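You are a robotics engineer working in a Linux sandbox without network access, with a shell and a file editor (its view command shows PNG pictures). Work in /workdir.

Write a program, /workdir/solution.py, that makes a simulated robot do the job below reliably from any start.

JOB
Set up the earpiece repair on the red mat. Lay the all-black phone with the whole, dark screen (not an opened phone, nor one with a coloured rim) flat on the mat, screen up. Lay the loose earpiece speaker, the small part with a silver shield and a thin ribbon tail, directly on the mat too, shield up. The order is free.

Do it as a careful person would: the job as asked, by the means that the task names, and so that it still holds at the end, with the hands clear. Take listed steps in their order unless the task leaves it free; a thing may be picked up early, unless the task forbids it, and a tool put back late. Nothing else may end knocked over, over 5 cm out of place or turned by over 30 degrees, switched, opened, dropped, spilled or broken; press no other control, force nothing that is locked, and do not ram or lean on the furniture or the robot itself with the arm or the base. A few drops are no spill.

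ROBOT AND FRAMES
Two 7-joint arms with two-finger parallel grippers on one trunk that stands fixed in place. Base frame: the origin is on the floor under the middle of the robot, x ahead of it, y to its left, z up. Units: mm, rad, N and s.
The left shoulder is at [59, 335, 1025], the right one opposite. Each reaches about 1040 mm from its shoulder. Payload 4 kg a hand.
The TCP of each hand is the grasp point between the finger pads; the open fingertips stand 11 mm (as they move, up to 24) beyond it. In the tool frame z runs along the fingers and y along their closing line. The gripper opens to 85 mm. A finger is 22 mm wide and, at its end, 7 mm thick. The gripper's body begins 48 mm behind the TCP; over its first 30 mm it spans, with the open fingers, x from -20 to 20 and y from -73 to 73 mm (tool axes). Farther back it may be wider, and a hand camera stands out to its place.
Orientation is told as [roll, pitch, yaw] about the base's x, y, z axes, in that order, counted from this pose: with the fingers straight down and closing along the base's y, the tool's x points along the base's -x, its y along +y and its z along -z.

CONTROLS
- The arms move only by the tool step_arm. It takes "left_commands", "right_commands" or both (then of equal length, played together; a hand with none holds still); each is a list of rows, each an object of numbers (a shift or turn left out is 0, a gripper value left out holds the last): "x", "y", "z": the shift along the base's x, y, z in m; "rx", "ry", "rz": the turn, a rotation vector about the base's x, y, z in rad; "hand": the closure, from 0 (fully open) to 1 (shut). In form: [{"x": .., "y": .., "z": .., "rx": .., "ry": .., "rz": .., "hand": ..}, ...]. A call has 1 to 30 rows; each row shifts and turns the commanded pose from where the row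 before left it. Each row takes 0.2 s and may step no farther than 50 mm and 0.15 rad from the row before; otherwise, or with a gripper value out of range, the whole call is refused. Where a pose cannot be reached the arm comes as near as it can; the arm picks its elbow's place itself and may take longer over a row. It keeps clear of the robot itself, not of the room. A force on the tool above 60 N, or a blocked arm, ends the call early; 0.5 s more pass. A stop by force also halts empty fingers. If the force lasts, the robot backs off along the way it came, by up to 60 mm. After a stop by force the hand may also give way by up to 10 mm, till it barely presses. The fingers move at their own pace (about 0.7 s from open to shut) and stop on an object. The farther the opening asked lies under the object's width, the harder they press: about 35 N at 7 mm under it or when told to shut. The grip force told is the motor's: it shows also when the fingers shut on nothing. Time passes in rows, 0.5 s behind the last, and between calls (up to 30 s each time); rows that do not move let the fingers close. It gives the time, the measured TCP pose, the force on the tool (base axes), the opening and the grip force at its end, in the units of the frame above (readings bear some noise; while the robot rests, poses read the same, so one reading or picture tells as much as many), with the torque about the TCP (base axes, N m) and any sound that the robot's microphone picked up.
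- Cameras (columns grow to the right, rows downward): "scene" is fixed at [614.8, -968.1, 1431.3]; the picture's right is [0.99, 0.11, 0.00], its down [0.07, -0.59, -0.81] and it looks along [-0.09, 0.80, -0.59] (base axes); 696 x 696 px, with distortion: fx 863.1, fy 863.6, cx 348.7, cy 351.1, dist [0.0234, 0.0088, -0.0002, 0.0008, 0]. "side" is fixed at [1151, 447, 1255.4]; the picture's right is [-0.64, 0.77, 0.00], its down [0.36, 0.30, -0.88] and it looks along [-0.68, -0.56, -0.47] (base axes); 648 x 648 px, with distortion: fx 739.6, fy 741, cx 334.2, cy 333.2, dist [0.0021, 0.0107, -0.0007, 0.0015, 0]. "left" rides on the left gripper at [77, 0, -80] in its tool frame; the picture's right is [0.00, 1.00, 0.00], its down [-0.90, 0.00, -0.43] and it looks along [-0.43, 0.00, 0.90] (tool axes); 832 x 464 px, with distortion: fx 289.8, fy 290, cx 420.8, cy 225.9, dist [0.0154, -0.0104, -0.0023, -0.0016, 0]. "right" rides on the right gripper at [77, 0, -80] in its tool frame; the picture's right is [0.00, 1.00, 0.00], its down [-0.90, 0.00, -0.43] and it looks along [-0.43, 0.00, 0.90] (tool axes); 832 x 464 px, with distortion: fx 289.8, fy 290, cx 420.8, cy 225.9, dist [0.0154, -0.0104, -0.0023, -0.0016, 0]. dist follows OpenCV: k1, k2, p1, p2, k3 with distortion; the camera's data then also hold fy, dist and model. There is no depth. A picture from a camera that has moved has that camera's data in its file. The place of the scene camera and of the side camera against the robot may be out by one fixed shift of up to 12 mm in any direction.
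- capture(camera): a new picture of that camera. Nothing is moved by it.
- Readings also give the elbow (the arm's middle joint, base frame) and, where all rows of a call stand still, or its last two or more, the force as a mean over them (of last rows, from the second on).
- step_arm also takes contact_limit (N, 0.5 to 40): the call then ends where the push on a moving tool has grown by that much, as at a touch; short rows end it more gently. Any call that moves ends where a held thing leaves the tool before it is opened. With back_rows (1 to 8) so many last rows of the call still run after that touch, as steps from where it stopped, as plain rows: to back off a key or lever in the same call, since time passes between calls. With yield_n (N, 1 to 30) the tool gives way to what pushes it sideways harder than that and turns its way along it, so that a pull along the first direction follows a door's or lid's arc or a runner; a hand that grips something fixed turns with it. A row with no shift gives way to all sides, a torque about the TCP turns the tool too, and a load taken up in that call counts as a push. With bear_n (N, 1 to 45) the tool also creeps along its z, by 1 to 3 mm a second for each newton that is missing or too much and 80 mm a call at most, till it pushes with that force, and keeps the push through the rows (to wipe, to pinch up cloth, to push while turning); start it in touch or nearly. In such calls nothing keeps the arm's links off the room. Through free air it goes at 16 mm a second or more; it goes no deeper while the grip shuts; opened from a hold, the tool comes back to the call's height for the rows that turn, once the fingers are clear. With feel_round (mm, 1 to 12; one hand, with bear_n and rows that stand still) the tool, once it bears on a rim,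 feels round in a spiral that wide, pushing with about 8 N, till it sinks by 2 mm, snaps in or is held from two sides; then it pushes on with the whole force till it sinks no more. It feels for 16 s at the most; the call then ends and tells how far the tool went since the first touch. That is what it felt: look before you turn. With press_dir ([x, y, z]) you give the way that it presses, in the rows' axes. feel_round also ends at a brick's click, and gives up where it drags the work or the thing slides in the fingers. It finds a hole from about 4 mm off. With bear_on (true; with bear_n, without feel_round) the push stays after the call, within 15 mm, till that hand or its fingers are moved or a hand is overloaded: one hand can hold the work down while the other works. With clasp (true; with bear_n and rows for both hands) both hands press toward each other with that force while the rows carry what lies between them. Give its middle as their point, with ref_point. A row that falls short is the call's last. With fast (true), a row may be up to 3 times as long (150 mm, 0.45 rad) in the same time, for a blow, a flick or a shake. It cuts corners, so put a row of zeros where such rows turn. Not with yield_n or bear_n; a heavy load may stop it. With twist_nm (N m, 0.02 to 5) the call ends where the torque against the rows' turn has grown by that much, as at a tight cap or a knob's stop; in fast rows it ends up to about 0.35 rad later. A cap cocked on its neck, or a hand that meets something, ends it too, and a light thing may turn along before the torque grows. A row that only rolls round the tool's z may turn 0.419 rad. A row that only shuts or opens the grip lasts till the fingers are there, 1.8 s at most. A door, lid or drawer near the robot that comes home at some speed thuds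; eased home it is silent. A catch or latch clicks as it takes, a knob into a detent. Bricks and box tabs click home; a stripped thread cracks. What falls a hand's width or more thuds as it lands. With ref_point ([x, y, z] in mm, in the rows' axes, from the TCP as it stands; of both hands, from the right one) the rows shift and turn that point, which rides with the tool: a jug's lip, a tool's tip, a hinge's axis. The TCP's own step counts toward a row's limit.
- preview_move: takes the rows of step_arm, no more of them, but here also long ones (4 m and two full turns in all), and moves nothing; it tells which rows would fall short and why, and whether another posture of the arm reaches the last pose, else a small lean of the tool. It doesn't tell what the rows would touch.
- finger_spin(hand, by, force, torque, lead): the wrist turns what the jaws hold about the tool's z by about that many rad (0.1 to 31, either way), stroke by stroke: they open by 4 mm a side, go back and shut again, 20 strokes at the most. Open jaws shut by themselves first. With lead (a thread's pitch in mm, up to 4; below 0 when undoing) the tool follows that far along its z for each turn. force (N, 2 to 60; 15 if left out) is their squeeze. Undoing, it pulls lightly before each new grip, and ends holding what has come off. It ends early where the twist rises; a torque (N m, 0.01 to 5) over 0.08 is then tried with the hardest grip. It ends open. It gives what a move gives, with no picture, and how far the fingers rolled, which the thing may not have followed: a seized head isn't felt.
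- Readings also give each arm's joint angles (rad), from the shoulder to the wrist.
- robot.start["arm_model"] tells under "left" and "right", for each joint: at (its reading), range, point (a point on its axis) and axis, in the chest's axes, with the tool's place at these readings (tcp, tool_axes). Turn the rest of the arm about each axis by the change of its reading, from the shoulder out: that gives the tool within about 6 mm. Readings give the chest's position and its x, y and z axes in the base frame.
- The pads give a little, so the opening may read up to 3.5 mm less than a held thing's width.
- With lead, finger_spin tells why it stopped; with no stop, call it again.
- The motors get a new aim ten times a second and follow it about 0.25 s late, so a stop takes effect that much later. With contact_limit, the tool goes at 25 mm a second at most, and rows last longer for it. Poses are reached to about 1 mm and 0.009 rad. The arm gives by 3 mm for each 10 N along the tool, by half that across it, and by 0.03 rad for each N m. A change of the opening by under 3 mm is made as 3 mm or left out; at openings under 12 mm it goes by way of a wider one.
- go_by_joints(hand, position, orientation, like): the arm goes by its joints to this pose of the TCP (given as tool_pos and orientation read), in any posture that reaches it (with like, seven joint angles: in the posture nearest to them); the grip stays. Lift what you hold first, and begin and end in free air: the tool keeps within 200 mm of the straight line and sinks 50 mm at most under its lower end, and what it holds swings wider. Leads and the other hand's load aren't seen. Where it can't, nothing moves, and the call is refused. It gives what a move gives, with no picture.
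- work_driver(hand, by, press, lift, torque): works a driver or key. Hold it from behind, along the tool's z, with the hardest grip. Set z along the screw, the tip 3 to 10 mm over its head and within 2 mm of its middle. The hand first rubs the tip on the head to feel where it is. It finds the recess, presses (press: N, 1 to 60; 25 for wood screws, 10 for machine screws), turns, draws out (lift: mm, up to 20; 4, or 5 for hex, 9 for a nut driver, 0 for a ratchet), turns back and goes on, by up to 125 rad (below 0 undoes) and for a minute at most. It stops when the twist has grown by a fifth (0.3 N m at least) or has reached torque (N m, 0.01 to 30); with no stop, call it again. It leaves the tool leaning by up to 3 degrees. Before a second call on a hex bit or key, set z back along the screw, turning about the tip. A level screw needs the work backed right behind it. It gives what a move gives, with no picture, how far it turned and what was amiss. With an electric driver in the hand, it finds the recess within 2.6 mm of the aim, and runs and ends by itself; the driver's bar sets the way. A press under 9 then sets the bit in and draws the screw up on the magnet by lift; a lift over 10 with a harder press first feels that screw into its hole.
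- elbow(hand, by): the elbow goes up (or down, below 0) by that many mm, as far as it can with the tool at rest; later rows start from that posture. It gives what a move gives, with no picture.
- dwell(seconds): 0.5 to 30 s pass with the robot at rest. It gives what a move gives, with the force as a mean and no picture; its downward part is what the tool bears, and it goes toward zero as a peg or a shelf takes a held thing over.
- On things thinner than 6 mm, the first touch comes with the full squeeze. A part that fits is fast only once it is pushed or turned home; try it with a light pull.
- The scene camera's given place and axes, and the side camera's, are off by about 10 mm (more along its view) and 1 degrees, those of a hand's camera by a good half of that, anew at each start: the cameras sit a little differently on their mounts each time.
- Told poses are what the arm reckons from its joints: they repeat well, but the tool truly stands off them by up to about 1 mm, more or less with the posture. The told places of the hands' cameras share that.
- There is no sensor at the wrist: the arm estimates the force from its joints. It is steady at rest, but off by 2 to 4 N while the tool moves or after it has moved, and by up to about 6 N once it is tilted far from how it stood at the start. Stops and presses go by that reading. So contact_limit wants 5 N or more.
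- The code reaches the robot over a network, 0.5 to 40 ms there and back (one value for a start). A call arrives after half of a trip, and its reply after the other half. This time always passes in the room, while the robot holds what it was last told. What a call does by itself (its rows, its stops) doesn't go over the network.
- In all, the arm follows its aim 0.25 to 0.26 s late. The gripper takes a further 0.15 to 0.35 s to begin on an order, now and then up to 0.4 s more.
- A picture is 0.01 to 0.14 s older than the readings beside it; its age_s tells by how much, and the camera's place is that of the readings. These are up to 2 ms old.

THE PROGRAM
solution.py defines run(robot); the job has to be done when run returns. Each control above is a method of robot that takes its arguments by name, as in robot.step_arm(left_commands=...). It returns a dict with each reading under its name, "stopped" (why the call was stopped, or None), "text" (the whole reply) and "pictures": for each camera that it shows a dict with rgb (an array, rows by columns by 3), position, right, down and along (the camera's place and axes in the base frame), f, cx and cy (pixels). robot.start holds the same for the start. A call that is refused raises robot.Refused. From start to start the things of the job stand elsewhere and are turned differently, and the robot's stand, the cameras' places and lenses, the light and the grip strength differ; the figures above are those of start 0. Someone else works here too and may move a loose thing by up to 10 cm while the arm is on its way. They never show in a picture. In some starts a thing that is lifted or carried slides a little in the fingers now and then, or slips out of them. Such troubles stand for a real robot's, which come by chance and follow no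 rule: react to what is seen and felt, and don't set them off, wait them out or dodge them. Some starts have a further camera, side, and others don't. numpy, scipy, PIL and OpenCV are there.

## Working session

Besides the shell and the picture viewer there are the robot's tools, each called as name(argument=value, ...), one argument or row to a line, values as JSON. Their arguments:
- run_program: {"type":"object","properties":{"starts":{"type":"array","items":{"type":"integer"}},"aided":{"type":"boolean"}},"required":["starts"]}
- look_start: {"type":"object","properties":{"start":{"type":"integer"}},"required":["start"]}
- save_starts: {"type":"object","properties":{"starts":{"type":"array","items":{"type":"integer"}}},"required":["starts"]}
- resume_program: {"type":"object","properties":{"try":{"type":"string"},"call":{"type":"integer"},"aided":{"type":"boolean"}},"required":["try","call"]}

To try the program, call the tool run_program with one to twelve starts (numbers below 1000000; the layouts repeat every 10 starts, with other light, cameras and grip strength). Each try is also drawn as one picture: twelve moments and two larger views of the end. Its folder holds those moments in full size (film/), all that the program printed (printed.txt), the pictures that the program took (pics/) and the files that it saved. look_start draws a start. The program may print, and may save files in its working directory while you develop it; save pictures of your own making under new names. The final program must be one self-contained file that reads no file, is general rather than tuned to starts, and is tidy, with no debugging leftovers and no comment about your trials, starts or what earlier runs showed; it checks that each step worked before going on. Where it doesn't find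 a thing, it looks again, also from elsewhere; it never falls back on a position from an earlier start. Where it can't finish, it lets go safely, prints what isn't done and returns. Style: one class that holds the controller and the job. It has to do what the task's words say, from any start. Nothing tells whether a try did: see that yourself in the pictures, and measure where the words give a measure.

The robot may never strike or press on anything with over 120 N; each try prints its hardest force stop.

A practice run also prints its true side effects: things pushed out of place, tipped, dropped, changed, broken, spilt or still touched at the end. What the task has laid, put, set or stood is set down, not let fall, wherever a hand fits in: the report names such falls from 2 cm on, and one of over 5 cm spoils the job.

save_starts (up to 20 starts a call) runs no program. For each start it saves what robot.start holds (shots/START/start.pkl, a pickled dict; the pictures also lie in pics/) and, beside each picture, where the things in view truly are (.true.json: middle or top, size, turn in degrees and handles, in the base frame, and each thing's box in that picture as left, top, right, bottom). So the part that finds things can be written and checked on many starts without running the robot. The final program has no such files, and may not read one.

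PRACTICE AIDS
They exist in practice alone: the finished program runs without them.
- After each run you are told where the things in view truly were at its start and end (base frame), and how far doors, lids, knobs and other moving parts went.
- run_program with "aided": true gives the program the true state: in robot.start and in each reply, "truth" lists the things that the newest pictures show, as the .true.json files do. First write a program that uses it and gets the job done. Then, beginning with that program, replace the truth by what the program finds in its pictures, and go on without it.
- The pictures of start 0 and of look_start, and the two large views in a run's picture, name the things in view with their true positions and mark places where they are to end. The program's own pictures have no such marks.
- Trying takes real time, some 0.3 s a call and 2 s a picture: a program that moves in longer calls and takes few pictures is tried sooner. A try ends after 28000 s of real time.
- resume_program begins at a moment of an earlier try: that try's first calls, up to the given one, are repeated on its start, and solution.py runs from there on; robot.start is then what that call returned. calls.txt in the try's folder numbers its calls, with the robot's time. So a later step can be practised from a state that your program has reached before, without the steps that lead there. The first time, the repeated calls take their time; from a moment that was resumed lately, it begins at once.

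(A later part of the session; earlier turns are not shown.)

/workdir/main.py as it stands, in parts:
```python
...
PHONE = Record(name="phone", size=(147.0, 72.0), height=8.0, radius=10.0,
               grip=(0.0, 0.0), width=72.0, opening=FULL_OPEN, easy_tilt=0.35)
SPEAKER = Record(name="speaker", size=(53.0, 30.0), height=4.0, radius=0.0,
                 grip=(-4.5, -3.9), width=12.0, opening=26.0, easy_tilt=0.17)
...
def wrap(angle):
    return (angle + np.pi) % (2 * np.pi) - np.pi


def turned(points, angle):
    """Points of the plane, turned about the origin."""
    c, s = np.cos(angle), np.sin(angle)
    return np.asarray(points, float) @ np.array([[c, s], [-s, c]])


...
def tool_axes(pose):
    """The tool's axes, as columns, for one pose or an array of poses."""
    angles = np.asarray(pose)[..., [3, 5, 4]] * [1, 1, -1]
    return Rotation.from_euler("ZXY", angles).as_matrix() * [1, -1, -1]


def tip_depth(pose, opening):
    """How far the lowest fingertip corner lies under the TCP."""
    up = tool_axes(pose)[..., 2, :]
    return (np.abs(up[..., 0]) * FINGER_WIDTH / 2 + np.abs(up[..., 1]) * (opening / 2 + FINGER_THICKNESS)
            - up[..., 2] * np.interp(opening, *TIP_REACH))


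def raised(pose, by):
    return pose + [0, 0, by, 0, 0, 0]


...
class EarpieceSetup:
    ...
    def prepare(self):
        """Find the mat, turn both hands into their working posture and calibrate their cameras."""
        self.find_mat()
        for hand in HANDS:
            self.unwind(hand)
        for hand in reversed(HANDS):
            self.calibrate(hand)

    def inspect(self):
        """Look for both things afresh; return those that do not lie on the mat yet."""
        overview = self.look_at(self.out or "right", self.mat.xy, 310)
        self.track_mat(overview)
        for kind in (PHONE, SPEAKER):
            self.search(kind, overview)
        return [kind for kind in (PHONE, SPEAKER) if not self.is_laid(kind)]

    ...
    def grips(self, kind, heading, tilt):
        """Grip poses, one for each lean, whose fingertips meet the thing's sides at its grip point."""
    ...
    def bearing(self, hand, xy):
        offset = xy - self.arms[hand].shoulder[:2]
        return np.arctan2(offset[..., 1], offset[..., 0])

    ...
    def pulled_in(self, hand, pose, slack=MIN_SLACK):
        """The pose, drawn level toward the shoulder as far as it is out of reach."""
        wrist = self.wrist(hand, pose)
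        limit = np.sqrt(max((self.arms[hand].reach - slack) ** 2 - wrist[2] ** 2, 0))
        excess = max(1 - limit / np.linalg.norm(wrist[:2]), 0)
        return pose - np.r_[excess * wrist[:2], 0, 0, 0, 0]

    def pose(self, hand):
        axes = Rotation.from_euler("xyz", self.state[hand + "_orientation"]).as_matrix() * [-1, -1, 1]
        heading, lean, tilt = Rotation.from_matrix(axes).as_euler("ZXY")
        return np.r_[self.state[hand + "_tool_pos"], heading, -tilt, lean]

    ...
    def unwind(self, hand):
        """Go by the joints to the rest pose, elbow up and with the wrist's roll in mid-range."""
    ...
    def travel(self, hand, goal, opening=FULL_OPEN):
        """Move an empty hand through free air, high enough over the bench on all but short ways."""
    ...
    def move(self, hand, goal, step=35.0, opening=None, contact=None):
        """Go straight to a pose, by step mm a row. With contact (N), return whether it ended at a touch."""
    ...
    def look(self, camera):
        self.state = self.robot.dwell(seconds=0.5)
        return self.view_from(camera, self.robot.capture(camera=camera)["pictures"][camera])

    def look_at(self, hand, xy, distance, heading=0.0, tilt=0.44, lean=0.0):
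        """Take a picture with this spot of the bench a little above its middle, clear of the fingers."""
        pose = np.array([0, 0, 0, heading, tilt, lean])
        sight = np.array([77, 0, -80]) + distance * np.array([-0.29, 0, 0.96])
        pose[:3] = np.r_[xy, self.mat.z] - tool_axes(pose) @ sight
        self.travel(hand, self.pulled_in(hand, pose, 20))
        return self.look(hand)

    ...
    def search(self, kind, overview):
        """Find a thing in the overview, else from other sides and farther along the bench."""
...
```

```bash
cd /workdir && cat > tail.py <<'EOF'


# ---- development only
import pickle, time, functools, itertools
np.set_printoptions(precision=2, suppress=True, linewidth=200)
_LOG=open('dev.txt','w')
_print=print
def dprint(*a): _print(*a,file=_LOG,flush=True)
def print(*a): _print(*a); dprint(*a)
def _fmt(r):
    if r is None: return 'None'
    return ' '.join(f'{k}={np.round(np.degrees(wrap(v)) if k=="yaw" else v,2)}' for k,v in vars(r).items())
class Dev(EarpieceSetup):
    log=[]
    def __init__(s,robot):
        super().__init__(robot); s.log=[]; s.truth={}
    def view_from(s,camera,picture):
        v=super().view_from(camera,picture); v.n=len(s.log)
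        s.log.append(dict(camera=camera,picture=picture,state={k:x for k,x in s.state.items() if k not in('pictures','text')},calls=[],
                          mat=s.mat and Record(**vars(s.mat)),mounts=dict(s.mounts),seen={k:Record(**vars(x)) for k,x in s.seen.items()}))
        return v
    def locate(s,kind,view,around,radius,*a,**k):
        t=time.process_time(); r=super().locate(kind,view,around,radius,*a,**k)
        s.log[view.n]['calls'].append(dict(kind=kind.name,around=np.array(around),radius=radius,mat=Record(**vars(s.mat)),mounts=dict(s.mounts),result=None if r is None else Record(**vars(r))))
        dprint(f'  [{s.state["clock"]}] locate {kind.name} v{view.n} r={radius}: {_fmt(r)} cpu {time.process_time()-t:.1f}'); return r
    def find_mat(s):
        super().find_mat(); dprint('  rough mat',_fmt(s.mat))
    def calibrate(s,h):
        super().calibrate(h); dprint('  cal',h,s.mounts[h][:3],np.degrees(s.mounts[h][3:]),_fmt(s.mat))
    def pr(s,tag,h):
        p=s.pose(h); dprint(f'  [{s.state["clock"]}] {tag} {h}',p[:3],np.degrees(p[3:]),'tipz %.1f'%(p[2]-tip_depth(p,s.state[h+'_width'])),'w',s.state[h+'_width'],'g',s.state[h+'_grasp_force'],'F',s.state[h+'_wrist_force'],(s.state['stopped'] or '')[18:70],s.state.get('sound',''))
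    def touch_down(s,h,*a,**k):
        r=super().touch_down(h,*a,**k); s.pr('touch',h); return r
    def set_jaws(s,h,o):
        super().set_jaws(h,o); s.pr('jaws',h)
    def check_hold(s,h):
        s.pr('hold',h); super().check_hold(h)
    def line_up(s,kind):
        h,p=super().line_up(kind); dprint('  plan',h,{k:(np.r_[v[:3],np.degrees(v[3:])] if isinstance(v,np.ndarray) and v.shape==(6,) else v) for k,v in vars(p).items()}); return h,p
JOB=Dev
def run(robot):
    d=JOB(robot)
    try: d.run()
    finally:
        for e in d.log: e['picture']=dict(e['picture'],rgb=cv2.imencode('.png',e['picture']['rgb'])[1])
        pickle.dump(d.log,open('log.pkl','wb'))
EOF
cat > exp2.py <<'EOF'
class Exp(Dev):
    def mv(s,h,goal,**k):
        for _ in range(3):
            try:
                r=s.move(h,goal,**k)
                if r and 'left the tool' in s.state['stopped']: continue
                return r
            except Setback as e:
                s.ev.append(str(e)[30:45])
    def st(s,h):
        p=s.pose(h); w=s.state[h+'_width']
        return 'z%.1f w%.1f g%.0f Fz%.1f'%(p[2]-tip_depth(p,w)-s.z0,w,s.state[h+'_grasp_force'],s.state[h+'_wrist_force'][2])
    def run(s):
        h='left'; out=open('exp.txt','w')
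        s.find_mat(); s.unwind(h); s.unwind('right'); s.calibrate(h)
        ov=s.look_at(h,s.mat.xy,310); s.search(SPEAKER,ov)
        home=s.seen['speaker'].xy.copy()
        for tilt,lean,along in itertools.product((5,8,12,17,24,32,-12),(0,3,-5,8),(-14,-4.5)):
            s.ev=[]; clear=-0.7
            SPEAKER.grip=(along,-3.8)
            def grip():
                th=s.seen['speaker']; b=s.bearing(h,th.xy)
                hd=min(wrap(th.yaw+np.array([0,np.pi])),key=lambda a:abs(a-b))
                return s.grips(SPEAKER,hd,np.radians(tilt))[60+2*lean] if tilt>0 else s.grips(SPEAKER,hd+np.pi,-np.radians(tilt))[60-2*lean]*[1,1,1,1,-1,-1]-[0,0,0,np.pi,0,0]
            for _ in range(2):
                g=grip(); g[3]=wrap(g[3]); s.mv(h,s.pulled_in(h,raised(g,30)),opening=70)
                th=s.locate(SPEAKER,s.look(h),s.seen['speaker'].xy,110)
                if th is None: _print('lost',file=out); break
                d=np.linalg.norm(th.xy-s.seen['speaker'].xy); s.seen['speaker']=th
                if d<8: break
            g=grip(); g[3]=wrap(g[3]); s.mv(h,raised(g,14),step=8,opening=22); s.mv(h,raised(g,8),step=8)
            s.mv(h,raised(g,-6),step=1.3,contact=6)
            t=s.pose(h); s.z0=t[2]-tip_depth(t,22)
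            stroke=tip_depth(t,12)-tip_depth(t,22)
            s.mv(h,raised(np.r_[g[:2],t[2],g[3:]],stroke+clear),step=3)
            line=f'tilt {tilt} lean {lean} along {along} z0 {s.z0:.1f} | set {s.st(h)}'
            s.set_jaws(h,4)
            line+=f' | shut {s.st(h)}'
            p=s.pose(h); s.mv(h,raised(p,14),step=5)
            s.mv(h,raised(p,14)+[0,-25,0,0,0,0],step=12)
            p[:2]+=home-s.seen['speaker'].xy
            s.mv(h,raised(p,14),step=12)
            line+=f' | up {s.st(h)}'
            if s.state[h+'_width']>8.5 and s.state[h+'_grasp_force']>3:
                s.mv(h,raised(p,5),step=5); s.mv(h,raised(p,-5),step=1.3,contact=6); line+=f' | down {s.st(h)} OK'
                s.seen['speaker'].xy=home.copy()
            else: line+=' FAIL'
            s.set_jaws(h,26); s.mv(h,raised(s.pose(h),10),step=5)
            _print(line,s.ev or '',file=out,flush=True)
JOB=Exp
EOF
cat main.py tail.py exp2.py > solution.py
```

```text
(no output)
```

run_program(
  starts=[1,3],
)

```text
start 1: the program ran to its end; ended at 1147 s after 847 calls; force stops 0; side effects: none; picture: runs/006_start1/film.png
truly, at the start (base frame, mm): black phone middle [690.0, -210.0, 753.0], turned 0.0 degrees; red silicone mat middle [699.0, 15.0, 751.0], turned -92.0 degrees; shielded earpiece speaker middle [682.0, 226.0, 752.0], turned 140.0 degrees; small glue cap middle [675.0, -371.0, 751.0], turned -90.0 degrees; black phone display middle [690.0, -210.0, 757.0], turned 0.0 degrees; black phone side button middle [726.0, -182.0, 753.0], slid to -0.0 (shut 0.0, open 1.0); squeezed glue tube middle [748.0, -406.0, 757.0], turned -90.0 degrees; left foam tray middle [848.0, 201.0, 755.0], turned -89.0 degrees; denim rag middle [665.0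, 538.0, 762.0], its own corners [[576.0, 636.0, 740.0], [605.0, 422.0, 752.0], [751.0, 440.0, 767.0], [720.0, 655.0, 767.0]], 100% lying open; right white box middle [842.0, -368.0, 778.0], turned -93.0 degrees; opened phone middle [873.0, 347.0, 770.0], turned -105.0 degrees; removed phone display middle [874.0, -331.0, 807.0], turned -128.0 degrees; camera module middle [888.0, 202.0, 758.0], turned -80.0 degrees; black work pad middle [782.0, 502.0, 758.0], turned -90.0 degrees; purple film scrap middle [890.0, 176.0, 755.0], turned -86.0 degrees; pink film strip middle [873.0, 125.0, 753.0], turned -88.0 degrees
truly, at the end (base frame, mm): black phone middle [690.0, -210.0, 753.0], turned 0.0 degrees; red silicone mat middle [699.0, 15.0, 751.0], turned -92.0 degrees; shielded earpiece speaker middle [684.0, 227.0, 752.0], turned 119.0 degrees; left foam tray middle [848.0, 201.0, 755.0], turned -89.0 degrees; purple film scrap middle [890.0, 176.0, 755.0], turned -86.0 degrees; pink film strip middle [873.0, 125.0, 753.0], turned -88.0 degrees; opened phone middle [873.0, 347.0, 770.0], turned -105.0 degrees; pink film strip middle [888.0, 118.0, 754.0], turned -88.0 degrees; pink film strip middle [903.0, 118.0, 754.0], turned -88.0 degrees; cotton swab middle [855.0, 38.0, 757.0], turned -101.0 degrees; cotton swab middle [885.0, 63.0, 760.0], turned 19.0 degrees; coin cell middle [890.0, 55.0, 757.0], turned -90.0 degrees; steel spatula middle [924.0, 70.0, 755.0], turned -179.0 degrees; steel spatula middle [921.0, 61.0, 755.0], turned -179.0 degrees; small glue cap middle [675.0, -371.0, 751.0], turned -90.0 degrees; steel spatula middle [918.0, 51.0, 755.0], turned -179.0 degrees
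truly, parts that move: black phone side button slides from 0 (shut) to 1 (open) mm: -0 at the start, -0 to -0 on the way, -0 at the end; red capped screwdriver swivel turns from 0 (shut) to 360 (open) degrees: 0 at the start, 0 to 0 on the way, 0 at the end; grey screwdriver swivel turns from 0 (shut) to 360 (open) degrees: 0.2 at the start, 0.2 to 0.2 on the way, 0.2 at the end; grey pliers arm turns from 0 (shut) to 6 (open) degrees: -0 at the start, -0 to -0 on the way, -0 at the end

start 3: the program ran to its end; ended at 1206 s after 841 calls; force stops 0; side effects: none; picture: runs/006_start3/film.png
truly, at the start (base frame, mm): black phone middle [790.0, -210.0, 753.0], turned 0.0 degrees; red silicone mat middle [799.0, 14.0, 751.0], turned -92.0 degrees; shielded earpiece speaker middle [789.0, 241.0, 752.0], turned -19.0 degrees; denim rag middle [765.0, 538.0, 762.0], its own corners [[676.0, 636.0, 740.0], [705.0, 422.0, 752.0], [851.0, 440.0, 767.0], [820.0, 655.0, 767.0]], 100% lying open; left foam tray middle [948.0, 201.0, 755.0], turned -89.0 degrees
truly, at the end (base frame, mm): black phone middle [790.0, -210.0, 753.0], turned 0.0 degrees; red silicone mat middle [799.0, 14.0, 751.0], turned -92.0 degrees; shielded earpiece speaker middle [794.0, 250.0, 752.0], turned -19.0 degrees; left foam tray middle [948.0, 201.0, 755.0], turned -89.0 degrees; camera module middle [988.0, 202.0, 758.0], turned -80.0 degrees; opened phone middle [973.0, 347.0, 770.0], turned -105.0 degrees; purple film scrap middle [990.0, 176.0, 755.0], turned -86.0 degrees; pink film strip middle [973.0, 125.0, 753.0], turned -88.0 degrees; pink film strip middle [988.0, 118.0, 754.0], turned -88.0 degrees; denim rag middle [765.0, 538.0, 762.0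], its own corners [[676.0, 636.0, 740.0], [705.0, 422.0, 752.0], [851.0, 440.0, 767.0], [820.0, 655.0, 767.0]], 100% lying open; black work pad middle [882.0, 502.0, 758.0], turned -91.0 degrees; cotton swab middle [955.0, 38.0, 757.0], turned -101.0 degrees; cotton swab middle [985.0, 63.0, 760.0], turned 19.0 degrees; coin cell middle [990.0, 55.0, 757.0], turned -90.0 degrees; steel spatula middle [1018.0, 51.0, 755.0], turned -179.0 degrees; small glue cap middle [775.0, -371.0, 751.0], turned -90.0 degrees
truly, parts that move: black phone side button slides from 0 (shut) to 1 (open) mm: -0 at the start, -0 to -0 on the way, -0 at the end; grey pliers arm turns from 0 (shut) to 6 (open) degrees: -0 at the start, -0 to -0 on the way, -0 at the end
```

```bash
cd /workdir && paste -d'\n' <(grep -v lost runs/006_start1/exp.txt) <(grep -v lost runs/006_start3/exp.txt) | sed -e 's/| set[^|]*//' -e 's/Fz[-0-9.]* //g' -e "s/\['the held.*//" | cut -c1-130; grep -c lost runs/006_start*/exp.txt
```

```text
tilt 5 lean 0 along -14 z0 749.8 | shut z-0.2 w12.0 g15 | up z14.2 w12.0 g15 | down z-0.1 w12.0 g15 OK 
tilt 5 lean 0 along -14 z0 750.3 | shut z3.2 w0.0 g11 | up z17.7 w3.9 g0 FAIL 
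tilt 5 lean 0 along -4.5 z0 749.8 | shut z3.0 w3.1 g0 | up z17.1 w3.1 g0 FAIL 
tilt 5 lean 0 along -4.5 z0 750.0 | shut z0.2 w12.0 g20 | up z14.4 w12.0 g19 | down z-0.0 w12.0 g20 OK 
tilt 5 lean 3 along -14 z0 749.6 | shut z3.0 w7.6 g7 | up z17.4 w3.9 g0 FAIL 
tilt 5 lean 3 along -14 z0 750.4 | shut z2.3 w0.0 g14 | up z17.3 w3.9 g0 FAIL 
tilt 5 lean 3 along -4.5 z0 749.7 | shut z-0.0 w12.9 g17 | up z14.8 w12.9 g17 | down z-0.0 w12.9 g16 OK 
tilt 5 lean 3 along -4.5 z0 749.9 | shut z-0.0 w12.0 g15 | up z13.2 w12.0 g16 | down z-0.1 w12.0 g15 OK 
tilt 5 lean -5 along -14 z0 749.6 | shut z2.4 w3.6 g1 | up z17.6 w3.9 g0 FAIL 
tilt 5 lean -5 along -14 z0 749.8 | shut z-0.1 w12.0 g21 | up z13.7 w12.0 g21 | down z-0.0 w12.0 g21 OK 
tilt 5 lean -5 along -4.5 z0 749.5 | shut z1.9 w4.5 g2 | up z16.2 w3.9 g0 FAIL 
tilt 5 lean -5 along -4.5 z0 749.8 | shut z2.9 w0.0 g14 | up z16.2 w3.9 g0 FAIL 
tilt 5 lean 8 along -14 z0 749.3 | shut z2.1 w3.9 g0 | up z16.1 w4.5 g0 FAIL 
tilt 5 lean 8 along -14 z0 749.9 | shut z2.1 w0.0 g14 | up z15.5 w3.9 g0 FAIL 
tilt 5 lean 8 along -4.5 z0 749.3 | shut z0.3 w8.4 g8 | up z15.7 w3.9 g0 FAIL 
tilt 5 lean 8 along -4.5 z0 749.4 | shut z2.6 w3.3 g0 | up z17.1 w3.3 g0 FAIL 
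tilt 8 lean 0 along -14 z0 749.7 | shut z-0.1 w12.0 g14 | up z13.5 w12.0 g13 | down z0.0 w12.0 g14 OK 
tilt 8 lean 0 along -14 z0 750.1 | shut z1.3 w12.0 g21 | up z15.2 w12.0 g22 | down z1.5 w12.0 g21 OK 
tilt 8 lean 0 along -4.5 z0 749.4 | shut z0.2 w13.2 g17 | up z14.0 w13.2 g17 | down z0.3 w13.2 g17 OK 
tilt 8 lean 0 along -4.5 z0 750.0 | shut z0.1 w12.0 g15 | up z15.0 w12.0 g15 | down z-0.0 w12.0 g15 OK 
tilt 8 lean 3 along -14 z0 749.5 | shut z0.1 w12.0 g15 | up z14.3 w12.0 g16 | down z0.0 w12.0 g15 OK 
tilt 8 lean 3 along -14 z0 749.9 | shut z1.3 w12.0 g18 | up z16.2 w12.0 g17 | down z1.3 w12.0 g17 OK 
tilt 8 lean 3 along -4.5 z0 749.2 | shut z0.3 w12.9 g14 | up z14.8 w12.9 g13 | down z0.2 w12.9 g13 OK 
tilt 8 lean 3 along -4.5 z0 750.2 | shut z-0.3 w12.0 g15 | up z13.7 w12.0 g14 | down z-0.2 w12.0 g15 OK 
tilt 8 lean -5 along -14 z0 749.5 | shut z-0.1 w12.0 g16 | up z14.2 w12.0 g16 | down z-0.0 w12.0 g16 OK 
tilt 8 lean -5 along -14 z0 749.8 | shut z-0.1 w12.0 g21 | up z14.3 w12.0 g21 | down z0.2 w12.0 g21 OK 
tilt 8 lean -5 along -4.5 z0 749.4 | shut z0.1 w12.0 g12 | up z13.8 w12.0 g12 | down z-0.0 w12.0 g12 OK 
tilt 8 lean -5 along -4.5 z0 749.9 | shut z-0.1 w12.0 g21 | up z15.0 w12.0 g21 | down z-0.1 w12.0 g21 OK 
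tilt 8 lean 8 along -14 z0 749.4 | shut z0.3 w10.9 g12 | up z15.2 w10.9 g12 | down z0.1 w10.4 g12 OK 
tilt 8 lean 8 along -14 z0 749.4 | shut z2.4 w3.6 g0 | up z17.1 w3.6 g0 FAIL 
tilt 8 lean 8 along -4.5 z0 749.4 | shut z1.3 w3.1 g1 | up z15.0 w3.6 g0 FAIL 
tilt 8 lean 8 along -4.5 z0 749.5 | shut z0.4 w10.5 g17 | up z15.1 w9.9 g17 | down z0.7 w9.9 g17 OK 
tilt 12 lean 0 along -14 z0 749.6 | shut z-0.0 w12.0 g14 | up z13.7 w12.0 g14 | down z-0.1 w12.0 g14 OK 
tilt 12 lean 0 along -14 z0 750.2 | shut z-0.1 w12.0 g18 | up z13.4 w12.0 g18 | down z-0.1 w12.0 g19 OK 
tilt 12 lean 0 along -4.5 z0 749.5 | shut z0.1 w12.9 g18 | up z14.5 w12.9 g18 | down z0.1 w12.9 g18 OK 
tilt 12 lean 0 along -4.5 z0 750.0 | shut z0.2 w12.0 g17 | up z14.4 w12.0 g16 | down z0.3 w12.0 g16 OK 
tilt 12 lean 3 along -14 z0 749.6 | shut z-0.0 w12.0 g15 | up z14.5 w12.0 g15 | down z-0.1 w12.0 g14 OK 
tilt 12 lean 3 along -14 z0 750.0 | shut z0.0 w12.0 g18 | up z13.5 w12.0 g18 | down z0.0 w12.0 g17 OK 
tilt 12 lean 3 along -4.5 z0 749.5 | shut z-0.0 w12.3 g16 | up z14.3 w12.3 g16 | down z0.1 w12.3 g16 OK 
tilt 12 lean 3 along -4.5 z0 750.0 | shut z-0.0 w12.0 g15 | up z14.1 w12.0 g15 | down z0.2 w12.0 g15 OK 
tilt 12 lean -5 along -14 z0 749.5 | shut z-0.2 w12.0 g13 | up z13.9 w12.0 g13 | down z-0.1 w12.0 g13 OK 
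tilt 12 lean -5 along -14 z0 749.8 | shut z0.3 w11.7 g17 | up z14.4 w11.7 g17 | down z0.5 w11.7 g17 OK 
tilt 12 lean -5 along -4.5 z0 749.5 | shut z-0.2 w12.3 g16 | up z14.2 w12.3 g16 | down z-0.3 w12.3 g16 OK 
tilt 12 lean -5 along -4.5 z0 750.0 | shut z-0.4 w12.0 g22 | up z14.1 w12.0 g21 | down z-0.2 w12.0 g21 OK 
tilt 12 lean 8 along -14 z0 749.1 | shut z0.1 w10.4 g12 | up z14.2 w10.1 g11 | down z0.4 w10.1 g12 OK 
tilt 12 lean 8 along -14 z0 749.9 | shut z0.1 w10.5 g16 | up z14.6 w10.5 g16 | down z-0.4 w10.5 g16 OK 
tilt 12 lean 8 along -4.5 z0 749.4 | shut z1.0 w7.3 g5 | up z15.4 w3.1 g0 FAIL 
tilt 12 lean 8 along -4.5 z0 749.9 | shut z0.2 w10.5 g16 | up z14.3 w9.9 g17 | down z0.3 w9.9 g17 OK 
tilt 17 lean 0 along -14 z0 749.6 | shut z-0.1 w12.0 g14 | up z14.3 w12.0 g14 | down z0.0 w12.0 g14 OK 
tilt 17 lean 0 along -14 z0 750.0 | shut z0.0 w12.0 g15 | up z14.6 w12.0 g14 | down z-0.1 w12.0 g15 OK 
tilt 17 lean 0 along -4.5 z0 749.4 | shut z-0.1 w12.0 g16 | up z13.7 w12.0 g16 | down z0.1 w12.0 g16 OK 
tilt 17 lean 0 along -4.5 z0 750.1 | shut z0.0 w12.0 g15 | up z14.0 w12.0 g15 | down z-0.1 w12.0 g15 OK 
tilt 17 lean 3 along -14 z0 749.4 | shut z-0.0 w12.0 g14 | up z14.6 w12.0 g14 | down z-0.0 w12.0 g13 OK 
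tilt 17 lean 3 along -14 z0 750.0 | shut z-0.2 w12.0 g18 | up z14.9 w12.0 g18 | down z-0.1 w12.0 g18 OK 
tilt 17 lean 3 along -4.5 z0 749.6 | shut z-0.0 w12.0 g13 | up z14.2 w12.0 g13 | down z-0.1 w12.0 g13 OK 
tilt 17 lean 3 along -4.5 z0 750.0 | shut z0.1 w12.0 g18 | up z14.1 w12.0 g18 | down z0.1 w12.0 g18 OK 
tilt 17 lean -5 along -14 z0 749.4 | shut z-0.0 w12.0 g16 | up z13.2 w12.0 g16 | down z0.0 w11.5 g16 OK 
tilt 17 lean -5 along -14 z0 749.9 | shut z0.2 w12.0 g21 | up z14.3 w12.0 g21 | down z0.1 w12.0 g22 OK 
tilt 17 lean -5 along -4.5 z0 749.3 | shut z-0.1 w12.0 g16 | up z13.2 w12.0 g16 | down z-0.3 w12.0 g17 OK 
tilt 17 lean -5 along -4.5 z0 749.9 | shut z-0.1 w12.0 g18 | up z14.2 w12.0 g17 | down z-0.1 w12.0 g17 OK 
tilt 17 lean 8 along -14 z0 749.1 | shut z0.3 w10.4 g12 | up z15.1 w10.1 g11 | down z0.3 w10.1 g11 OK 
tilt 17 lean 8 along -14 z0 749.8 | shut z0.4 w9.9 g19 | up z15.2 w9.9 g18 | down z0.4 w9.9 g18 OK 
tilt 17 lean 8 along -4.5 z0 749.4 | shut z0.3 w10.1 g10 | up z14.3 w9.5 g10 | down z1.7 w4.5 g0 OK 
tilt 17 lean 8 along -4.5 z0 749.7 | shut z0.5 w10.5 g19 | up z14.8 w4.8 g0 FAIL 
tilt 24 lean 0 along -14 z0 749.7 | shut z-0.2 w12.0 g14 | up z14.0 w12.0 g14 | down z0.2 w12.0 g14 OK 
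tilt 24 lean 0 along -14 z0 750.1 | shut z0.0 w12.0 g16 | up z14.9 w12.0 g16 | down z0.0 w12.0 g15 OK 
tilt 24 lean 0 along -4.5 z0 749.7 | shut z-0.3 w12.0 g17 | up z13.0 w12.0 g17 | down z-0.4 w12.0 g17 OK 
tilt 24 lean 0 along -4.5 z0 750.1 | shut z0.0 w12.0 g15 | up z13.9 w12.0 g15 | down z-0.1 w12.0 g15 OK 
tilt 24 lean 3 along -14 z0 749.3 | shut z0.1 w12.0 g16 | up z13.7 w12.0 g17 | down z0.1 w12.0 g16 OK 
tilt 24 lean 3 along -14 z0 749.9 | shut z0.0 w12.0 g23 | up z14.9 w12.0 g24 | down z0.1 w12.0 g24 OK 
tilt 24 lean 3 along -4.5 z0 749.5 | shut z0.0 w12.0 g15 | up z14.5 w12.0 g16 | down z0.0 w12.0 g14 OK 
tilt 24 lean 3 along -4.5 z0 750.0 | shut z-0.2 w12.0 g19 | up z13.6 w12.0 g19 | down z-0.2 w12.0 g19 OK 
tilt 24 lean -5 along -14 z0 749.3 | shut z-0.1 w12.0 g13 | up z13.7 w12.0 g13 | down z-0.0 w12.0 g13 OK 
tilt 24 lean -5 along -14 z0 749.9 | shut z0.1 w12.0 g21 | up z13.6 w12.0 g22 | down z-0.1 w12.0 g21 OK 
tilt 24 lean -5 along -4.5 z0 749.4 | shut z-0.2 w12.0 g13 | up z14.1 w12.0 g14 | down z0.0 w12.0 g14 OK 
tilt 24 lean -5 along -4.5 z0 749.9 | shut z-0.1 w11.7 g21 | up z12.8 w11.7 g21 | down z-0.1 w12.0 g21 OK 
tilt 24 lean 8 along -14 z0 749.2 | shut z0.4 w10.4 g13 | up z15.4 w10.1 g12 | down z0.6 w10.1 g12 OK 
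tilt 24 lean 8 along -14 z0 749.9 | shut z1.6 w3.9 g0 | up z15.5 w4.5 g0 FAIL 
tilt 24 lean 8 along -4.5 z0 749.2 | shut z0.2 w10.4 g14 | up z14.6 w10.4 g13 | down z0.3 w10.4 g13 OK 
tilt 24 lean 8 along -4.5 z0 749.8 | shut z0.4 w10.5 g18 | up z15.3 w9.9 g17 | down z0.4 w9.9 g17 OK 
tilt 32 lean 0 along -14 z0 749.6 | shut z0.1 w12.0 g13 | up z13.3 w12.0 g14 | down z0.1 w12.0 g14 OK 
tilt 32 lean 0 along -14 z0 750.3 | shut z-0.4 w12.0 g18 | up z13.8 w12.0 g18 | down z-0.1 w12.0 g17 OK 
tilt 32 lean 0 along -4.5 z0 749.6 | shut z0.1 w12.0 g16 | up z13.8 w12.0 g16 | down z-0.1 w12.0 g17 OK 
tilt 32 lean 0 along -4.5 z0 750.0 | shut z0.1 w12.0 g19 | up z14.0 w12.0 g18 | down z-0.0 w12.0 g18 OK 
tilt 32 lean 3 along -14 z0 749.3 | shut z0.0 w12.0 g13 | up z12.9 w12.0 g14 | down z0.0 w12.0 g14 OK 
tilt 32 lean 3 along -14 z0 750.0 | shut z-0.0 w12.0 g15 | up z14.4 w12.0 g15 | down z-0.4 w12.0 g14 OK 
tilt 32 lean 3 along -4.5 z0 749.6 | shut z-0.2 w12.0 g15 | up z13.9 w12.0 g15 | down z-0.2 w12.0 g15 OK 
tilt 32 lean 3 along -4.5 z0 750.0 | shut z-0.2 w12.0 g17 | up z13.6 w12.0 g17 | down z0.0 w12.0 g17 OK 
tilt 32 lean -5 along -14 z0 749.3 | shut z-0.1 w12.0 g14 | up z13.8 w12.0 g14 | down z0.0 w12.0 g14 OK 
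tilt 32 lean -5 along -14 z0 749.9 | shut z-0.1 w12.0 g21 | up z14.4 w12.0 g21 | down z0.1 w12.0 g21 OK 
tilt 32 lean -5 along -4.5 z0 749.5 | shut z0.0 w12.0 g13 | up z13.7 w12.0 g12 | down z-0.1 w12.0 g12 OK 
tilt 32 lean -5 along -4.5 z0 749.9 | shut z0.0 w12.0 g22 | up z13.7 w12.0 g21 | down z0.4 w12.0 g22 OK 
tilt 32 lean 8 along -14 z0 749.4 | shut z0.2 w10.4 g11 | up z14.7 w10.4 g11 | down z-0.1 w10.4 g11 OK 
tilt 32 lean 8 along -14 z0 749.7 | shut z2.3 w0.0 g14 | up z15.6 w3.9 g0 FAIL 
tilt 32 lean 8 along -4.5 z0 749.5 | shut z0.7 w10.1 g9 | up z15.2 w4.8 g0 FAIL 
tilt 32 lean 8 along -4.5 z0 749.8 | shut z2.7 w0.0 g5 | up z16.6 w3.9 g0 FAIL 
tilt -12 lean 0 along -14 z0 749.6 | shut z1.2 w12.0 g13 | up z15.1 w12.0 g13 | down z1.3 w12.0 g13 OK 
tilt -12 lean 0 along -14 z0 750.0 | shut z-0.1 w3.3 g0 | up z13.4 w3.3 g0 FAIL 
tilt -12 lean 0 along -4.5 z0 749.6 | shut z0.2 w12.0 g13 | up z14.6 w12.0 g13 | down z0.1 w12.0 g13 OK 
tilt -12 lean 0 along -4.5 z0 750.1 | shut z-0.1 w3.9 g0 | up z13.5 w4.5 g0 FAIL 
tilt -12 lean 3 along -14 z0 749.7 | shut z0.1 w12.0 g16 | up z15.0 w12.0 g16 | down z0.2 w12.0 g16 OK 
tilt -12 lean 3 along -14 z0 749.8 | shut z0.2 w4.8 g0 | up z14.5 w4.8 g0 FAIL 
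tilt -12 lean 3 along -4.5 z0 749.6 | shut z0.2 w12.0 g15 | up z14.5 w12.0 g15 | down z0.1 w12.0 g14 OK 
tilt -12 lean 3 along -4.5 z0 749.9 | shut z0.1 w4.8 g0 | up z13.9 w4.8 g0 FAIL 
tilt -12 lean -5 along -14 z0 749.5 | shut z0.9 w11.2 g13 | up z15.0 w11.2 g13 | down z0.8 w11.2 g13 OK 
tilt -12 lean -5 along -14 z0 749.8 | shut z0.9 w4.5 g0 | up z16.5 w4.5 g0 FAIL 
tilt -12 lean -5 along -4.5 z0 749.4 | shut z-0.1 w12.0 g16 | up z13.9 w12.0 g17 | down z0.1 w12.0 g16 OK 
tilt -12 lean -5 along -4.5 z0 749.8 | shut z0.5 w3.6 g0 | up z14.3 w3.6 g0 FAIL 
tilt -12 lean 8 along -14 z0 749.3 | shut z0.0 w10.4 g13 | up z14.0 w10.1 g12 | down z0.4 w10.1 g12 OK 
tilt -12 lean 8 along -14 z0 749.7 | shut z-0.0 w4.5 g1 | up z13.9 w4.5 g0 FAIL 
tilt -12 lean 8 along -4.5 z0 749.4 | shut z0.5 w10.4 g13 | up z15.0 w10.1 g12 | down z0.5 w10.1 g12 OK 
tilt -12 lean 8 along -4.5 z0 749.8 | shut z-0.2 w5.1 g1 | up z13.2 w4.8 g0 FAIL 
runs/006_start1/exp.txt:0
runs/006_start3/exp.txt:0
```

```bash
cd /workdir && cat > exp3.py <<'EOF'
class Exp(Dev):
    def run(s):
        out=open('exp.txt','w')
        s.prepare(); s.inspect()
        for kind,h,spot in ((SPEAKER,'left',(-8,-3.8)),(PHONE,'right',(0,0))):
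          for tilt,opening,force in itertools.product((0,15),(0,),(4,8,14)):
            for d,turn in (((-25,0),0),((25,0),0),((0,20),0.4),((0,-20),-0.4)):
                th=s.seen[kind.name]
                p=np.r_[0,0,0,s.bearing(h,th.xy),np.radians(tilt),0]
                c=th.xy+turned(spot,th.yaw)
                p[:2]=c-(tool_axes(p)@[-11*(tilt>0),0,24])[:2]; p[2]=s.mat.z+kind.height+tip_depth(p,0)
                s.travel(h,s.pulled_in(h,raised(p,25)),opening=opening); s.move(h,raised(p,6),step=6)
                s.touch_down(h,raised(p,-4)); t=s.pose(h)
                rows=[dict(x=d[0]/8000,y=d[1]/8000,rz=turn/8)]*8
                ref=tool_axes(p)@[-11*(tilt>0),0,24]
                s.state=s.robot.step_arm(**{h+'_commands':[{},{},{}]+rows},bear_n=force,ref_point=ref.tolist())
                e=s.pose(h); F=s.state[h+'_wrist_force']; stop=s.state['stopped']
                s.move(h,raised(e,10),step=5); s.move(h,s.pulled_in(h,raised(e,50)),opening=85)
                n=s.locate(kind,s.look(h),th.xy,80)
                if n is None: _print('lost',file=out); s.inspect(); n=s.seen[kind.name]
                s.seen[kind.name]=n
                dy=wrap(n.yaw-th.yaw) if kind is SPEAKER else wrap(2*(n.yaw-th.yaw))/2
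                _print(kind.name,'tilt',tilt,'F',force,'asked',d,turn,'got',(n.xy+turned(spot,n.yaw)-c).round(1),round(dy,2),'touch z %.1f end z %.1f'%(t[2]-tip_depth(t,0),e[2]-tip_depth(e,0)),F,stop,file=out,flush=True)
JOB=Exp
EOF
cat main.py tail.py exp3.py > solution.py
```

```text
(no output)
```

run_program(
  starts=[1],
)

```text
start 1: the program crashed; ended at 181 s after 115 calls; force stops 0; side effects: earpiece is still touched; picture: runs/007_start1/film.png
truly, at the start (base frame, mm): black phone middle [690.0, -210.0, 753.0], turned 0.0 degrees; red silicone mat middle [699.0, 15.0, 751.0], turned -92.0 degrees; shielded earpiece speaker middle [682.0, 226.0, 752.0], turned 140.0 degrees; small glue cap middle [675.0, -371.0, 751.0], turned -90.0 degrees; black phone display middle [690.0, -210.0, 757.0], turned 0.0 degrees; black phone side button middle [726.0, -182.0, 753.0], slid to -0.0 (shut 0.0, open 1.0); squeezed glue tube middle [748.0, -406.0, 757.0], turned -90.0 degrees; left foam tray middle [848.0, 201.0, 755.0], turned -89.0 degrees; denim rag middle [665.0, 538.0, 762.0], its own corners [[576.0, 636.0, 740.0], [605.0, 422.0, 752.0], [751.0, 440.0, 767.0], [720.0, 655.0, 767.0]], 100% lying open; right white box middle [842.0, -368.0, 778.0], turned -93.0 degrees; opened phone middle [873.0, 347.0, 770.0], turned -105.0 degrees; removed phone display middle [874.0, -331.0, 807.0], turned -128.0 degrees; camera module middle [888.0, 202.0, 758.0], turned -80.0 degrees; black work pad middle [782.0, 502.0, 758.0], turned -90.0 degrees; purple film scrap middle [890.0, 176.0, 755.0], turned -86.0 degrees; pink film strip middle [873.0, 125.0, 753.0], turned -88.0 degrees
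truly, at the end (base frame, mm): black phone middle [690.0, -210.0, 753.0], turned 0.0 degrees; red silicone mat middle [699.0, 15.0, 751.0], turned -92.0 degrees; shielded earpiece speaker middle [670.0, 225.0, 752.0], turned 141.0 degrees; left foam tray middle [848.0, 201.0, 755.0], turned -89.0 degrees; purple film scrap middle [890.0, 176.0, 755.0], turned -86.0 degrees; pink film strip middle [873.0, 125.0, 753.0], turned -88.0 degrees; opened phone middle [873.0, 347.0, 770.0], turned -105.0 degrees; pink film strip middle [888.0, 118.0, 754.0], turned -88.0 degrees; pink film strip middle [903.0, 118.0, 754.0], turned -88.0 degrees; cotton swab middle [855.0, 38.0, 757.0], turned -101.0 degrees; cotton swab middle [885.0, 63.0, 760.0], turned 19.0 degrees; coin cell middle [890.0, 55.0, 757.0], turned -90.0 degrees; small glue cap middle [675.0, -371.0, 751.0], turned -90.0 degrees; steel spatula middle [924.0, 70.0, 755.0], turned -179.0 degrees; steel spatula middle [921.0, 61.0, 755.0], turned -179.0 degrees; steel spatula middle [918.0, 51.0, 755.0], turned -179.0 degrees
truly, parts that move: black phone side button slides from 0 (shut) to 1 (open) mm: -0 at the start, -0 to -0 on the way, -0 at the end; grey pliers arm turns from 0 (shut) to 6 (open) degrees: -0 at the start, -0 to -0 on the way, -0 at the end
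Traceback (most recent call last):
  File "solution.py", line 846, in run
    try: d.run()
         ~~~~~^^
  File "solution.py", line 867, in run
    s.move(h,raised(e,10),step=5); s.move(h,s.pulled_in(h,raised(e,50)),opening=85)
    ~~~~~~^^^^^^^^^^^^^^^^^^^^^^^
  File "solution.py", line 434, in move
    raise Setback(f"the {hand} hand fell short of its goal")
<run_path>.Setback: the left hand fell short of its goal
```

```bash
cd /workdir && cat runs/007_start1/exp.txt | cut -c1-260; tail -5 runs/007_start1/dev.txt | cut -c1-220; tail -8 runs/007_start1/calls.txt
```

```text
speaker tilt 0 F 4 asked (-25, 0) 0 got [-15.8  -2. ] -0.03 touch z 753.2 end z 753.1 [2.0, -0.7, 4.2] None
speaker tilt 0 F 4 asked (25, 0) 0 got [19.6  0.6] -0.0 touch z 753.4 end z 753.2 [-2.4, 0.4, 4.1] None
speaker tilt 0 F 4 asked (0, 20) 0.4 got [ 1.2 16.6] 0.28 touch z 753.1 end z 753.1 [0.3, -3.1, 3.0] None
speaker tilt 0 F 4 asked (0, -20) -0.4 got [  0.7 -15.6] -0.23 touch z 753.1 end z 753.1 [-0.4, 2.2, 4.2] None
speaker tilt 0 F 8 asked (-25, 0) 0 got [-19.9  -0.3] -0.01 touch z 753.3 end z 752.9 [3.6, -0.5, 6.7] None
speaker tilt 0 F 8 asked (25, 0) 0 got [20.5 -0.5] -0.02 touch z 753.2 end z 753.2 [-2.9, -0.7, 8.3] None
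speaker tilt 0 F 8 asked (0, 20) 0.4 got [ 2.2 16.7] 0.23 touch z 753.3 end z 752.9 [-2.2, -4.8, 8.9] None
speaker tilt 0 F 8 asked (0, -20) -0.4 got [  0.7 -15.3] -0.21 touch z 753.1 end z 753.1 [0.1, 2.8, 7.5] None
  [150.3] touch left [697.5 223.2 777.3] [-10.    -0.    -0.11] tipz 753.3 w 0.0 g 10.7 F [0.6, -0.3, 1.3] left hand): the force on the tool changed by as much 
  [156.2] locate speaker v21 r=80: xy=[689.84 240.24] yaw=153.29 z=749.62 pattern=0.95 shape=0.93 score=0.93 cpu 0.4
  [163.7] touch left [699.1 240.5 777.2] [-8.4   0.29 -0.11] tipz 753.1 w 0.0 g 11.0 F [-1.8, -0.8, 4.4]  
  [169.6] locate speaker v22 r=80: xy=[690.79 226.79] yaw=141.49 z=749.62 pattern=0.95 shape=0.93 score=0.93 cpu 0.4
  [177.0] touch left [700.  224.6 777.2] [-9.77  0.   -0.17] tipz 753.2 w 0.0 g 11.2 F [-1.6, -0.9, 4.9]  
108 169.6 s capture
109 170.8 s step_arm
110 172.1 s step_arm
111 173.5 s step_arm
112 174.9 s step_arm
113 177.0 s step_arm
114 179.8 s step_arm
115 180.9 s step_arm
```

```bash
cd /workdir && cat > exp3.py <<'EOF'
class Exp(Dev):
    def run(s):
        out=open('exp.txt','w')
        s.prepare(); s.inspect()
        for kind,h,spot in ((SPEAKER,'left',(-8,-3.8)),(PHONE,'right',(0,0))):
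          for tilt,opening,depth in itertools.product((0,15),(0,),(1.5,3)):
            for d,turn in (((-30,0),0),((30,0),0),((0,20),0.4),((0,-20),-0.4)):
                th=s.seen[kind.name]
                p=np.r_[0,0,0,s.bearing(h,th.xy),np.radians(tilt),0]
                c=th.xy+turned(spot,th.yaw)
                p[:2]=c-(tool_axes(p)@[-11*(tilt>0),0,24])[:2]; p[2]=s.mat.z+kind.height+tip_depth(p,0)
                s.travel(h,s.pulled_in(h,raised(p,25)),opening=opening); s.move(h,raised(p,6),step=6)
                s.touch_down(h,raised(p,-4)); t=s.pose(h)
                g=np.r_[c+d+turned(t[:2]-c,turn),t[2]-depth,t[3]+turn,t[4:]]
                s.move(h,raised(t,-depth),step=1); F0=s.state[h+'_wrist_force']
                g[2]=s.pose(h)[2]
                s.move(h,g,step=5)
                e=s.pose(h); F=s.state[h+'_wrist_force']; stop=s.state['stopped']
                s.move(h,raised(e,12),step=5); s.move(h,s.pulled_in(h,raised(e,50)),opening=85)
                n=s.locate(kind,s.look(h),th.xy,80)
                if n is None: _print('lost',file=out); s.inspect(); n=s.seen[kind.name]
                s.seen[kind.name]=n
                dy=wrap(n.yaw-th.yaw) if kind is SPEAKER else wrap(2*(n.yaw-th.yaw))/2
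                _print(kind.name,'tilt',tilt,'depth',depth,'asked',d,turn,'hand',(e-t)[:2].round(1),'got',(n.xy+turned(spot,n.yaw)-c).round(1),round(dy,2),'touch z %.1f end z %.1f'%(t[2]-tip_depth(t,0),e[2]-tip_depth(e,0)),F0,F,stop,file=out,flush=True)
JOB=Exp
EOF
cat main.py tail.py exp3.py > solution.py
```

```text
(no output)
```

run_program(
  starts=[1],
)

```text
start 1: the program ran to its end; ended at 501 s after 359 calls; force stops 0; side effects: none; picture: runs/008_start1/film.png
truly, at the start (base frame, mm): black phone middle [690.0, -210.0, 753.0], turned 0.0 degrees; red silicone mat middle [699.0, 15.0, 751.0], turned -92.0 degrees; shielded earpiece speaker middle [682.0, 226.0, 752.0], turned 140.0 degrees; small glue cap middle [675.0, -371.0, 751.0], turned -90.0 degrees; black phone display middle [690.0, -210.0, 757.0], turned 0.0 degrees; black phone side button middle [726.0, -182.0, 753.0], slid to -0.0 (shut 0.0, open 1.0); squeezed glue tube middle [748.0, -406.0, 757.0], turned -90.0 degrees; left foam tray middle [848.0, 201.0, 755.0], turned -89.0 degrees; denim rag middle [665.0, 538.0, 762.0], its own corners [[576.0, 636.0, 740.0], [605.0, 422.0, 752.0], [751.0, 440.0, 767.0], [720.0, 655.0, 767.0]], 100% lying open; right white box middle [842.0, -368.0, 778.0], turned -93.0 degrees; opened phone middle [873.0, 347.0, 770.0], turned -105.0 degrees; removed phone display middle [874.0, -331.0, 807.0], turned -128.0 degrees; camera module middle [888.0, 202.0, 758.0], turned -80.0 degrees; black work pad middle [782.0, 502.0, 758.0], turned -90.0 degrees; purple film scrap middle [890.0, 176.0, 755.0], turned -86.0 degrees; pink film strip middle [873.0, 125.0, 753.0], turned -88.0 degrees
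truly, at the end (base frame, mm): black phone middle [740.0, -204.0, 753.0], turned 1.0 degrees; red silicone mat middle [699.0, 15.0, 751.0], turned -92.0 degrees; shielded earpiece speaker middle [747.0, 188.0, 752.0], turned 124.0 degrees; black phone display middle [740.0, -204.0, 757.0], turned 1.0 degrees; black phone side button middle [775.0, -176.0, 753.0], slid to -0.0 (shut 0.0, open 1.0); small bracket middle [822.0, -115.0, 757.0], turned -145.0 degrees; red capped screwdriver swivel middle [881.0, -259.0, 760.0], turned to 0.0 degrees (shut 0.0, open 360.0); speaker grille middle [867.0, -140.0, 756.0], turned -98.0 degrees; red capped screwdriver middle [892.0, -195.0, 760.0], turned -99.0 degrees; grey display backplate middle [837.0, -100.0, 756.0], turned -97.0 degrees; screw tray middle [838.0, -103.0, 755.0], turned -98.0 degrees; small bracket middle [854.0, -104.0, 757.0], turned -105.0 degrees; small bracket middle [846.0, -95.0, 757.0], turned -95.0 degrees; speaker grille middle [871.0, -121.0, 756.0], turned -98.0 degrees; grey screwdriver middle [905.0, -186.0, 760.0], turned -97.0 degrees; removed phone display middle [874.0, -331.0, 807.0], turned -128.0 degrees
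truly, parts that move: black phone side button slides from 0 (shut) to 1 (open) mm: -0 at the start, -0 to -0 on the way, -0 at the end; grey pliers arm turns from 0 (shut) to 6 (open) degrees: -0 at the start, -0 to -0 on the way, -0 at the end; red capped screwdriver swivel turns from 0 (shut) to 360 (open) degrees: 0 at the start, 0 to 0 on the way, 0 at the end; grey screwdriver swivel turns from 0 (shut) to 360 (open) degrees: 0.2 at the start, 0.2 to 0.2 on the way, 0.2 at the end
```

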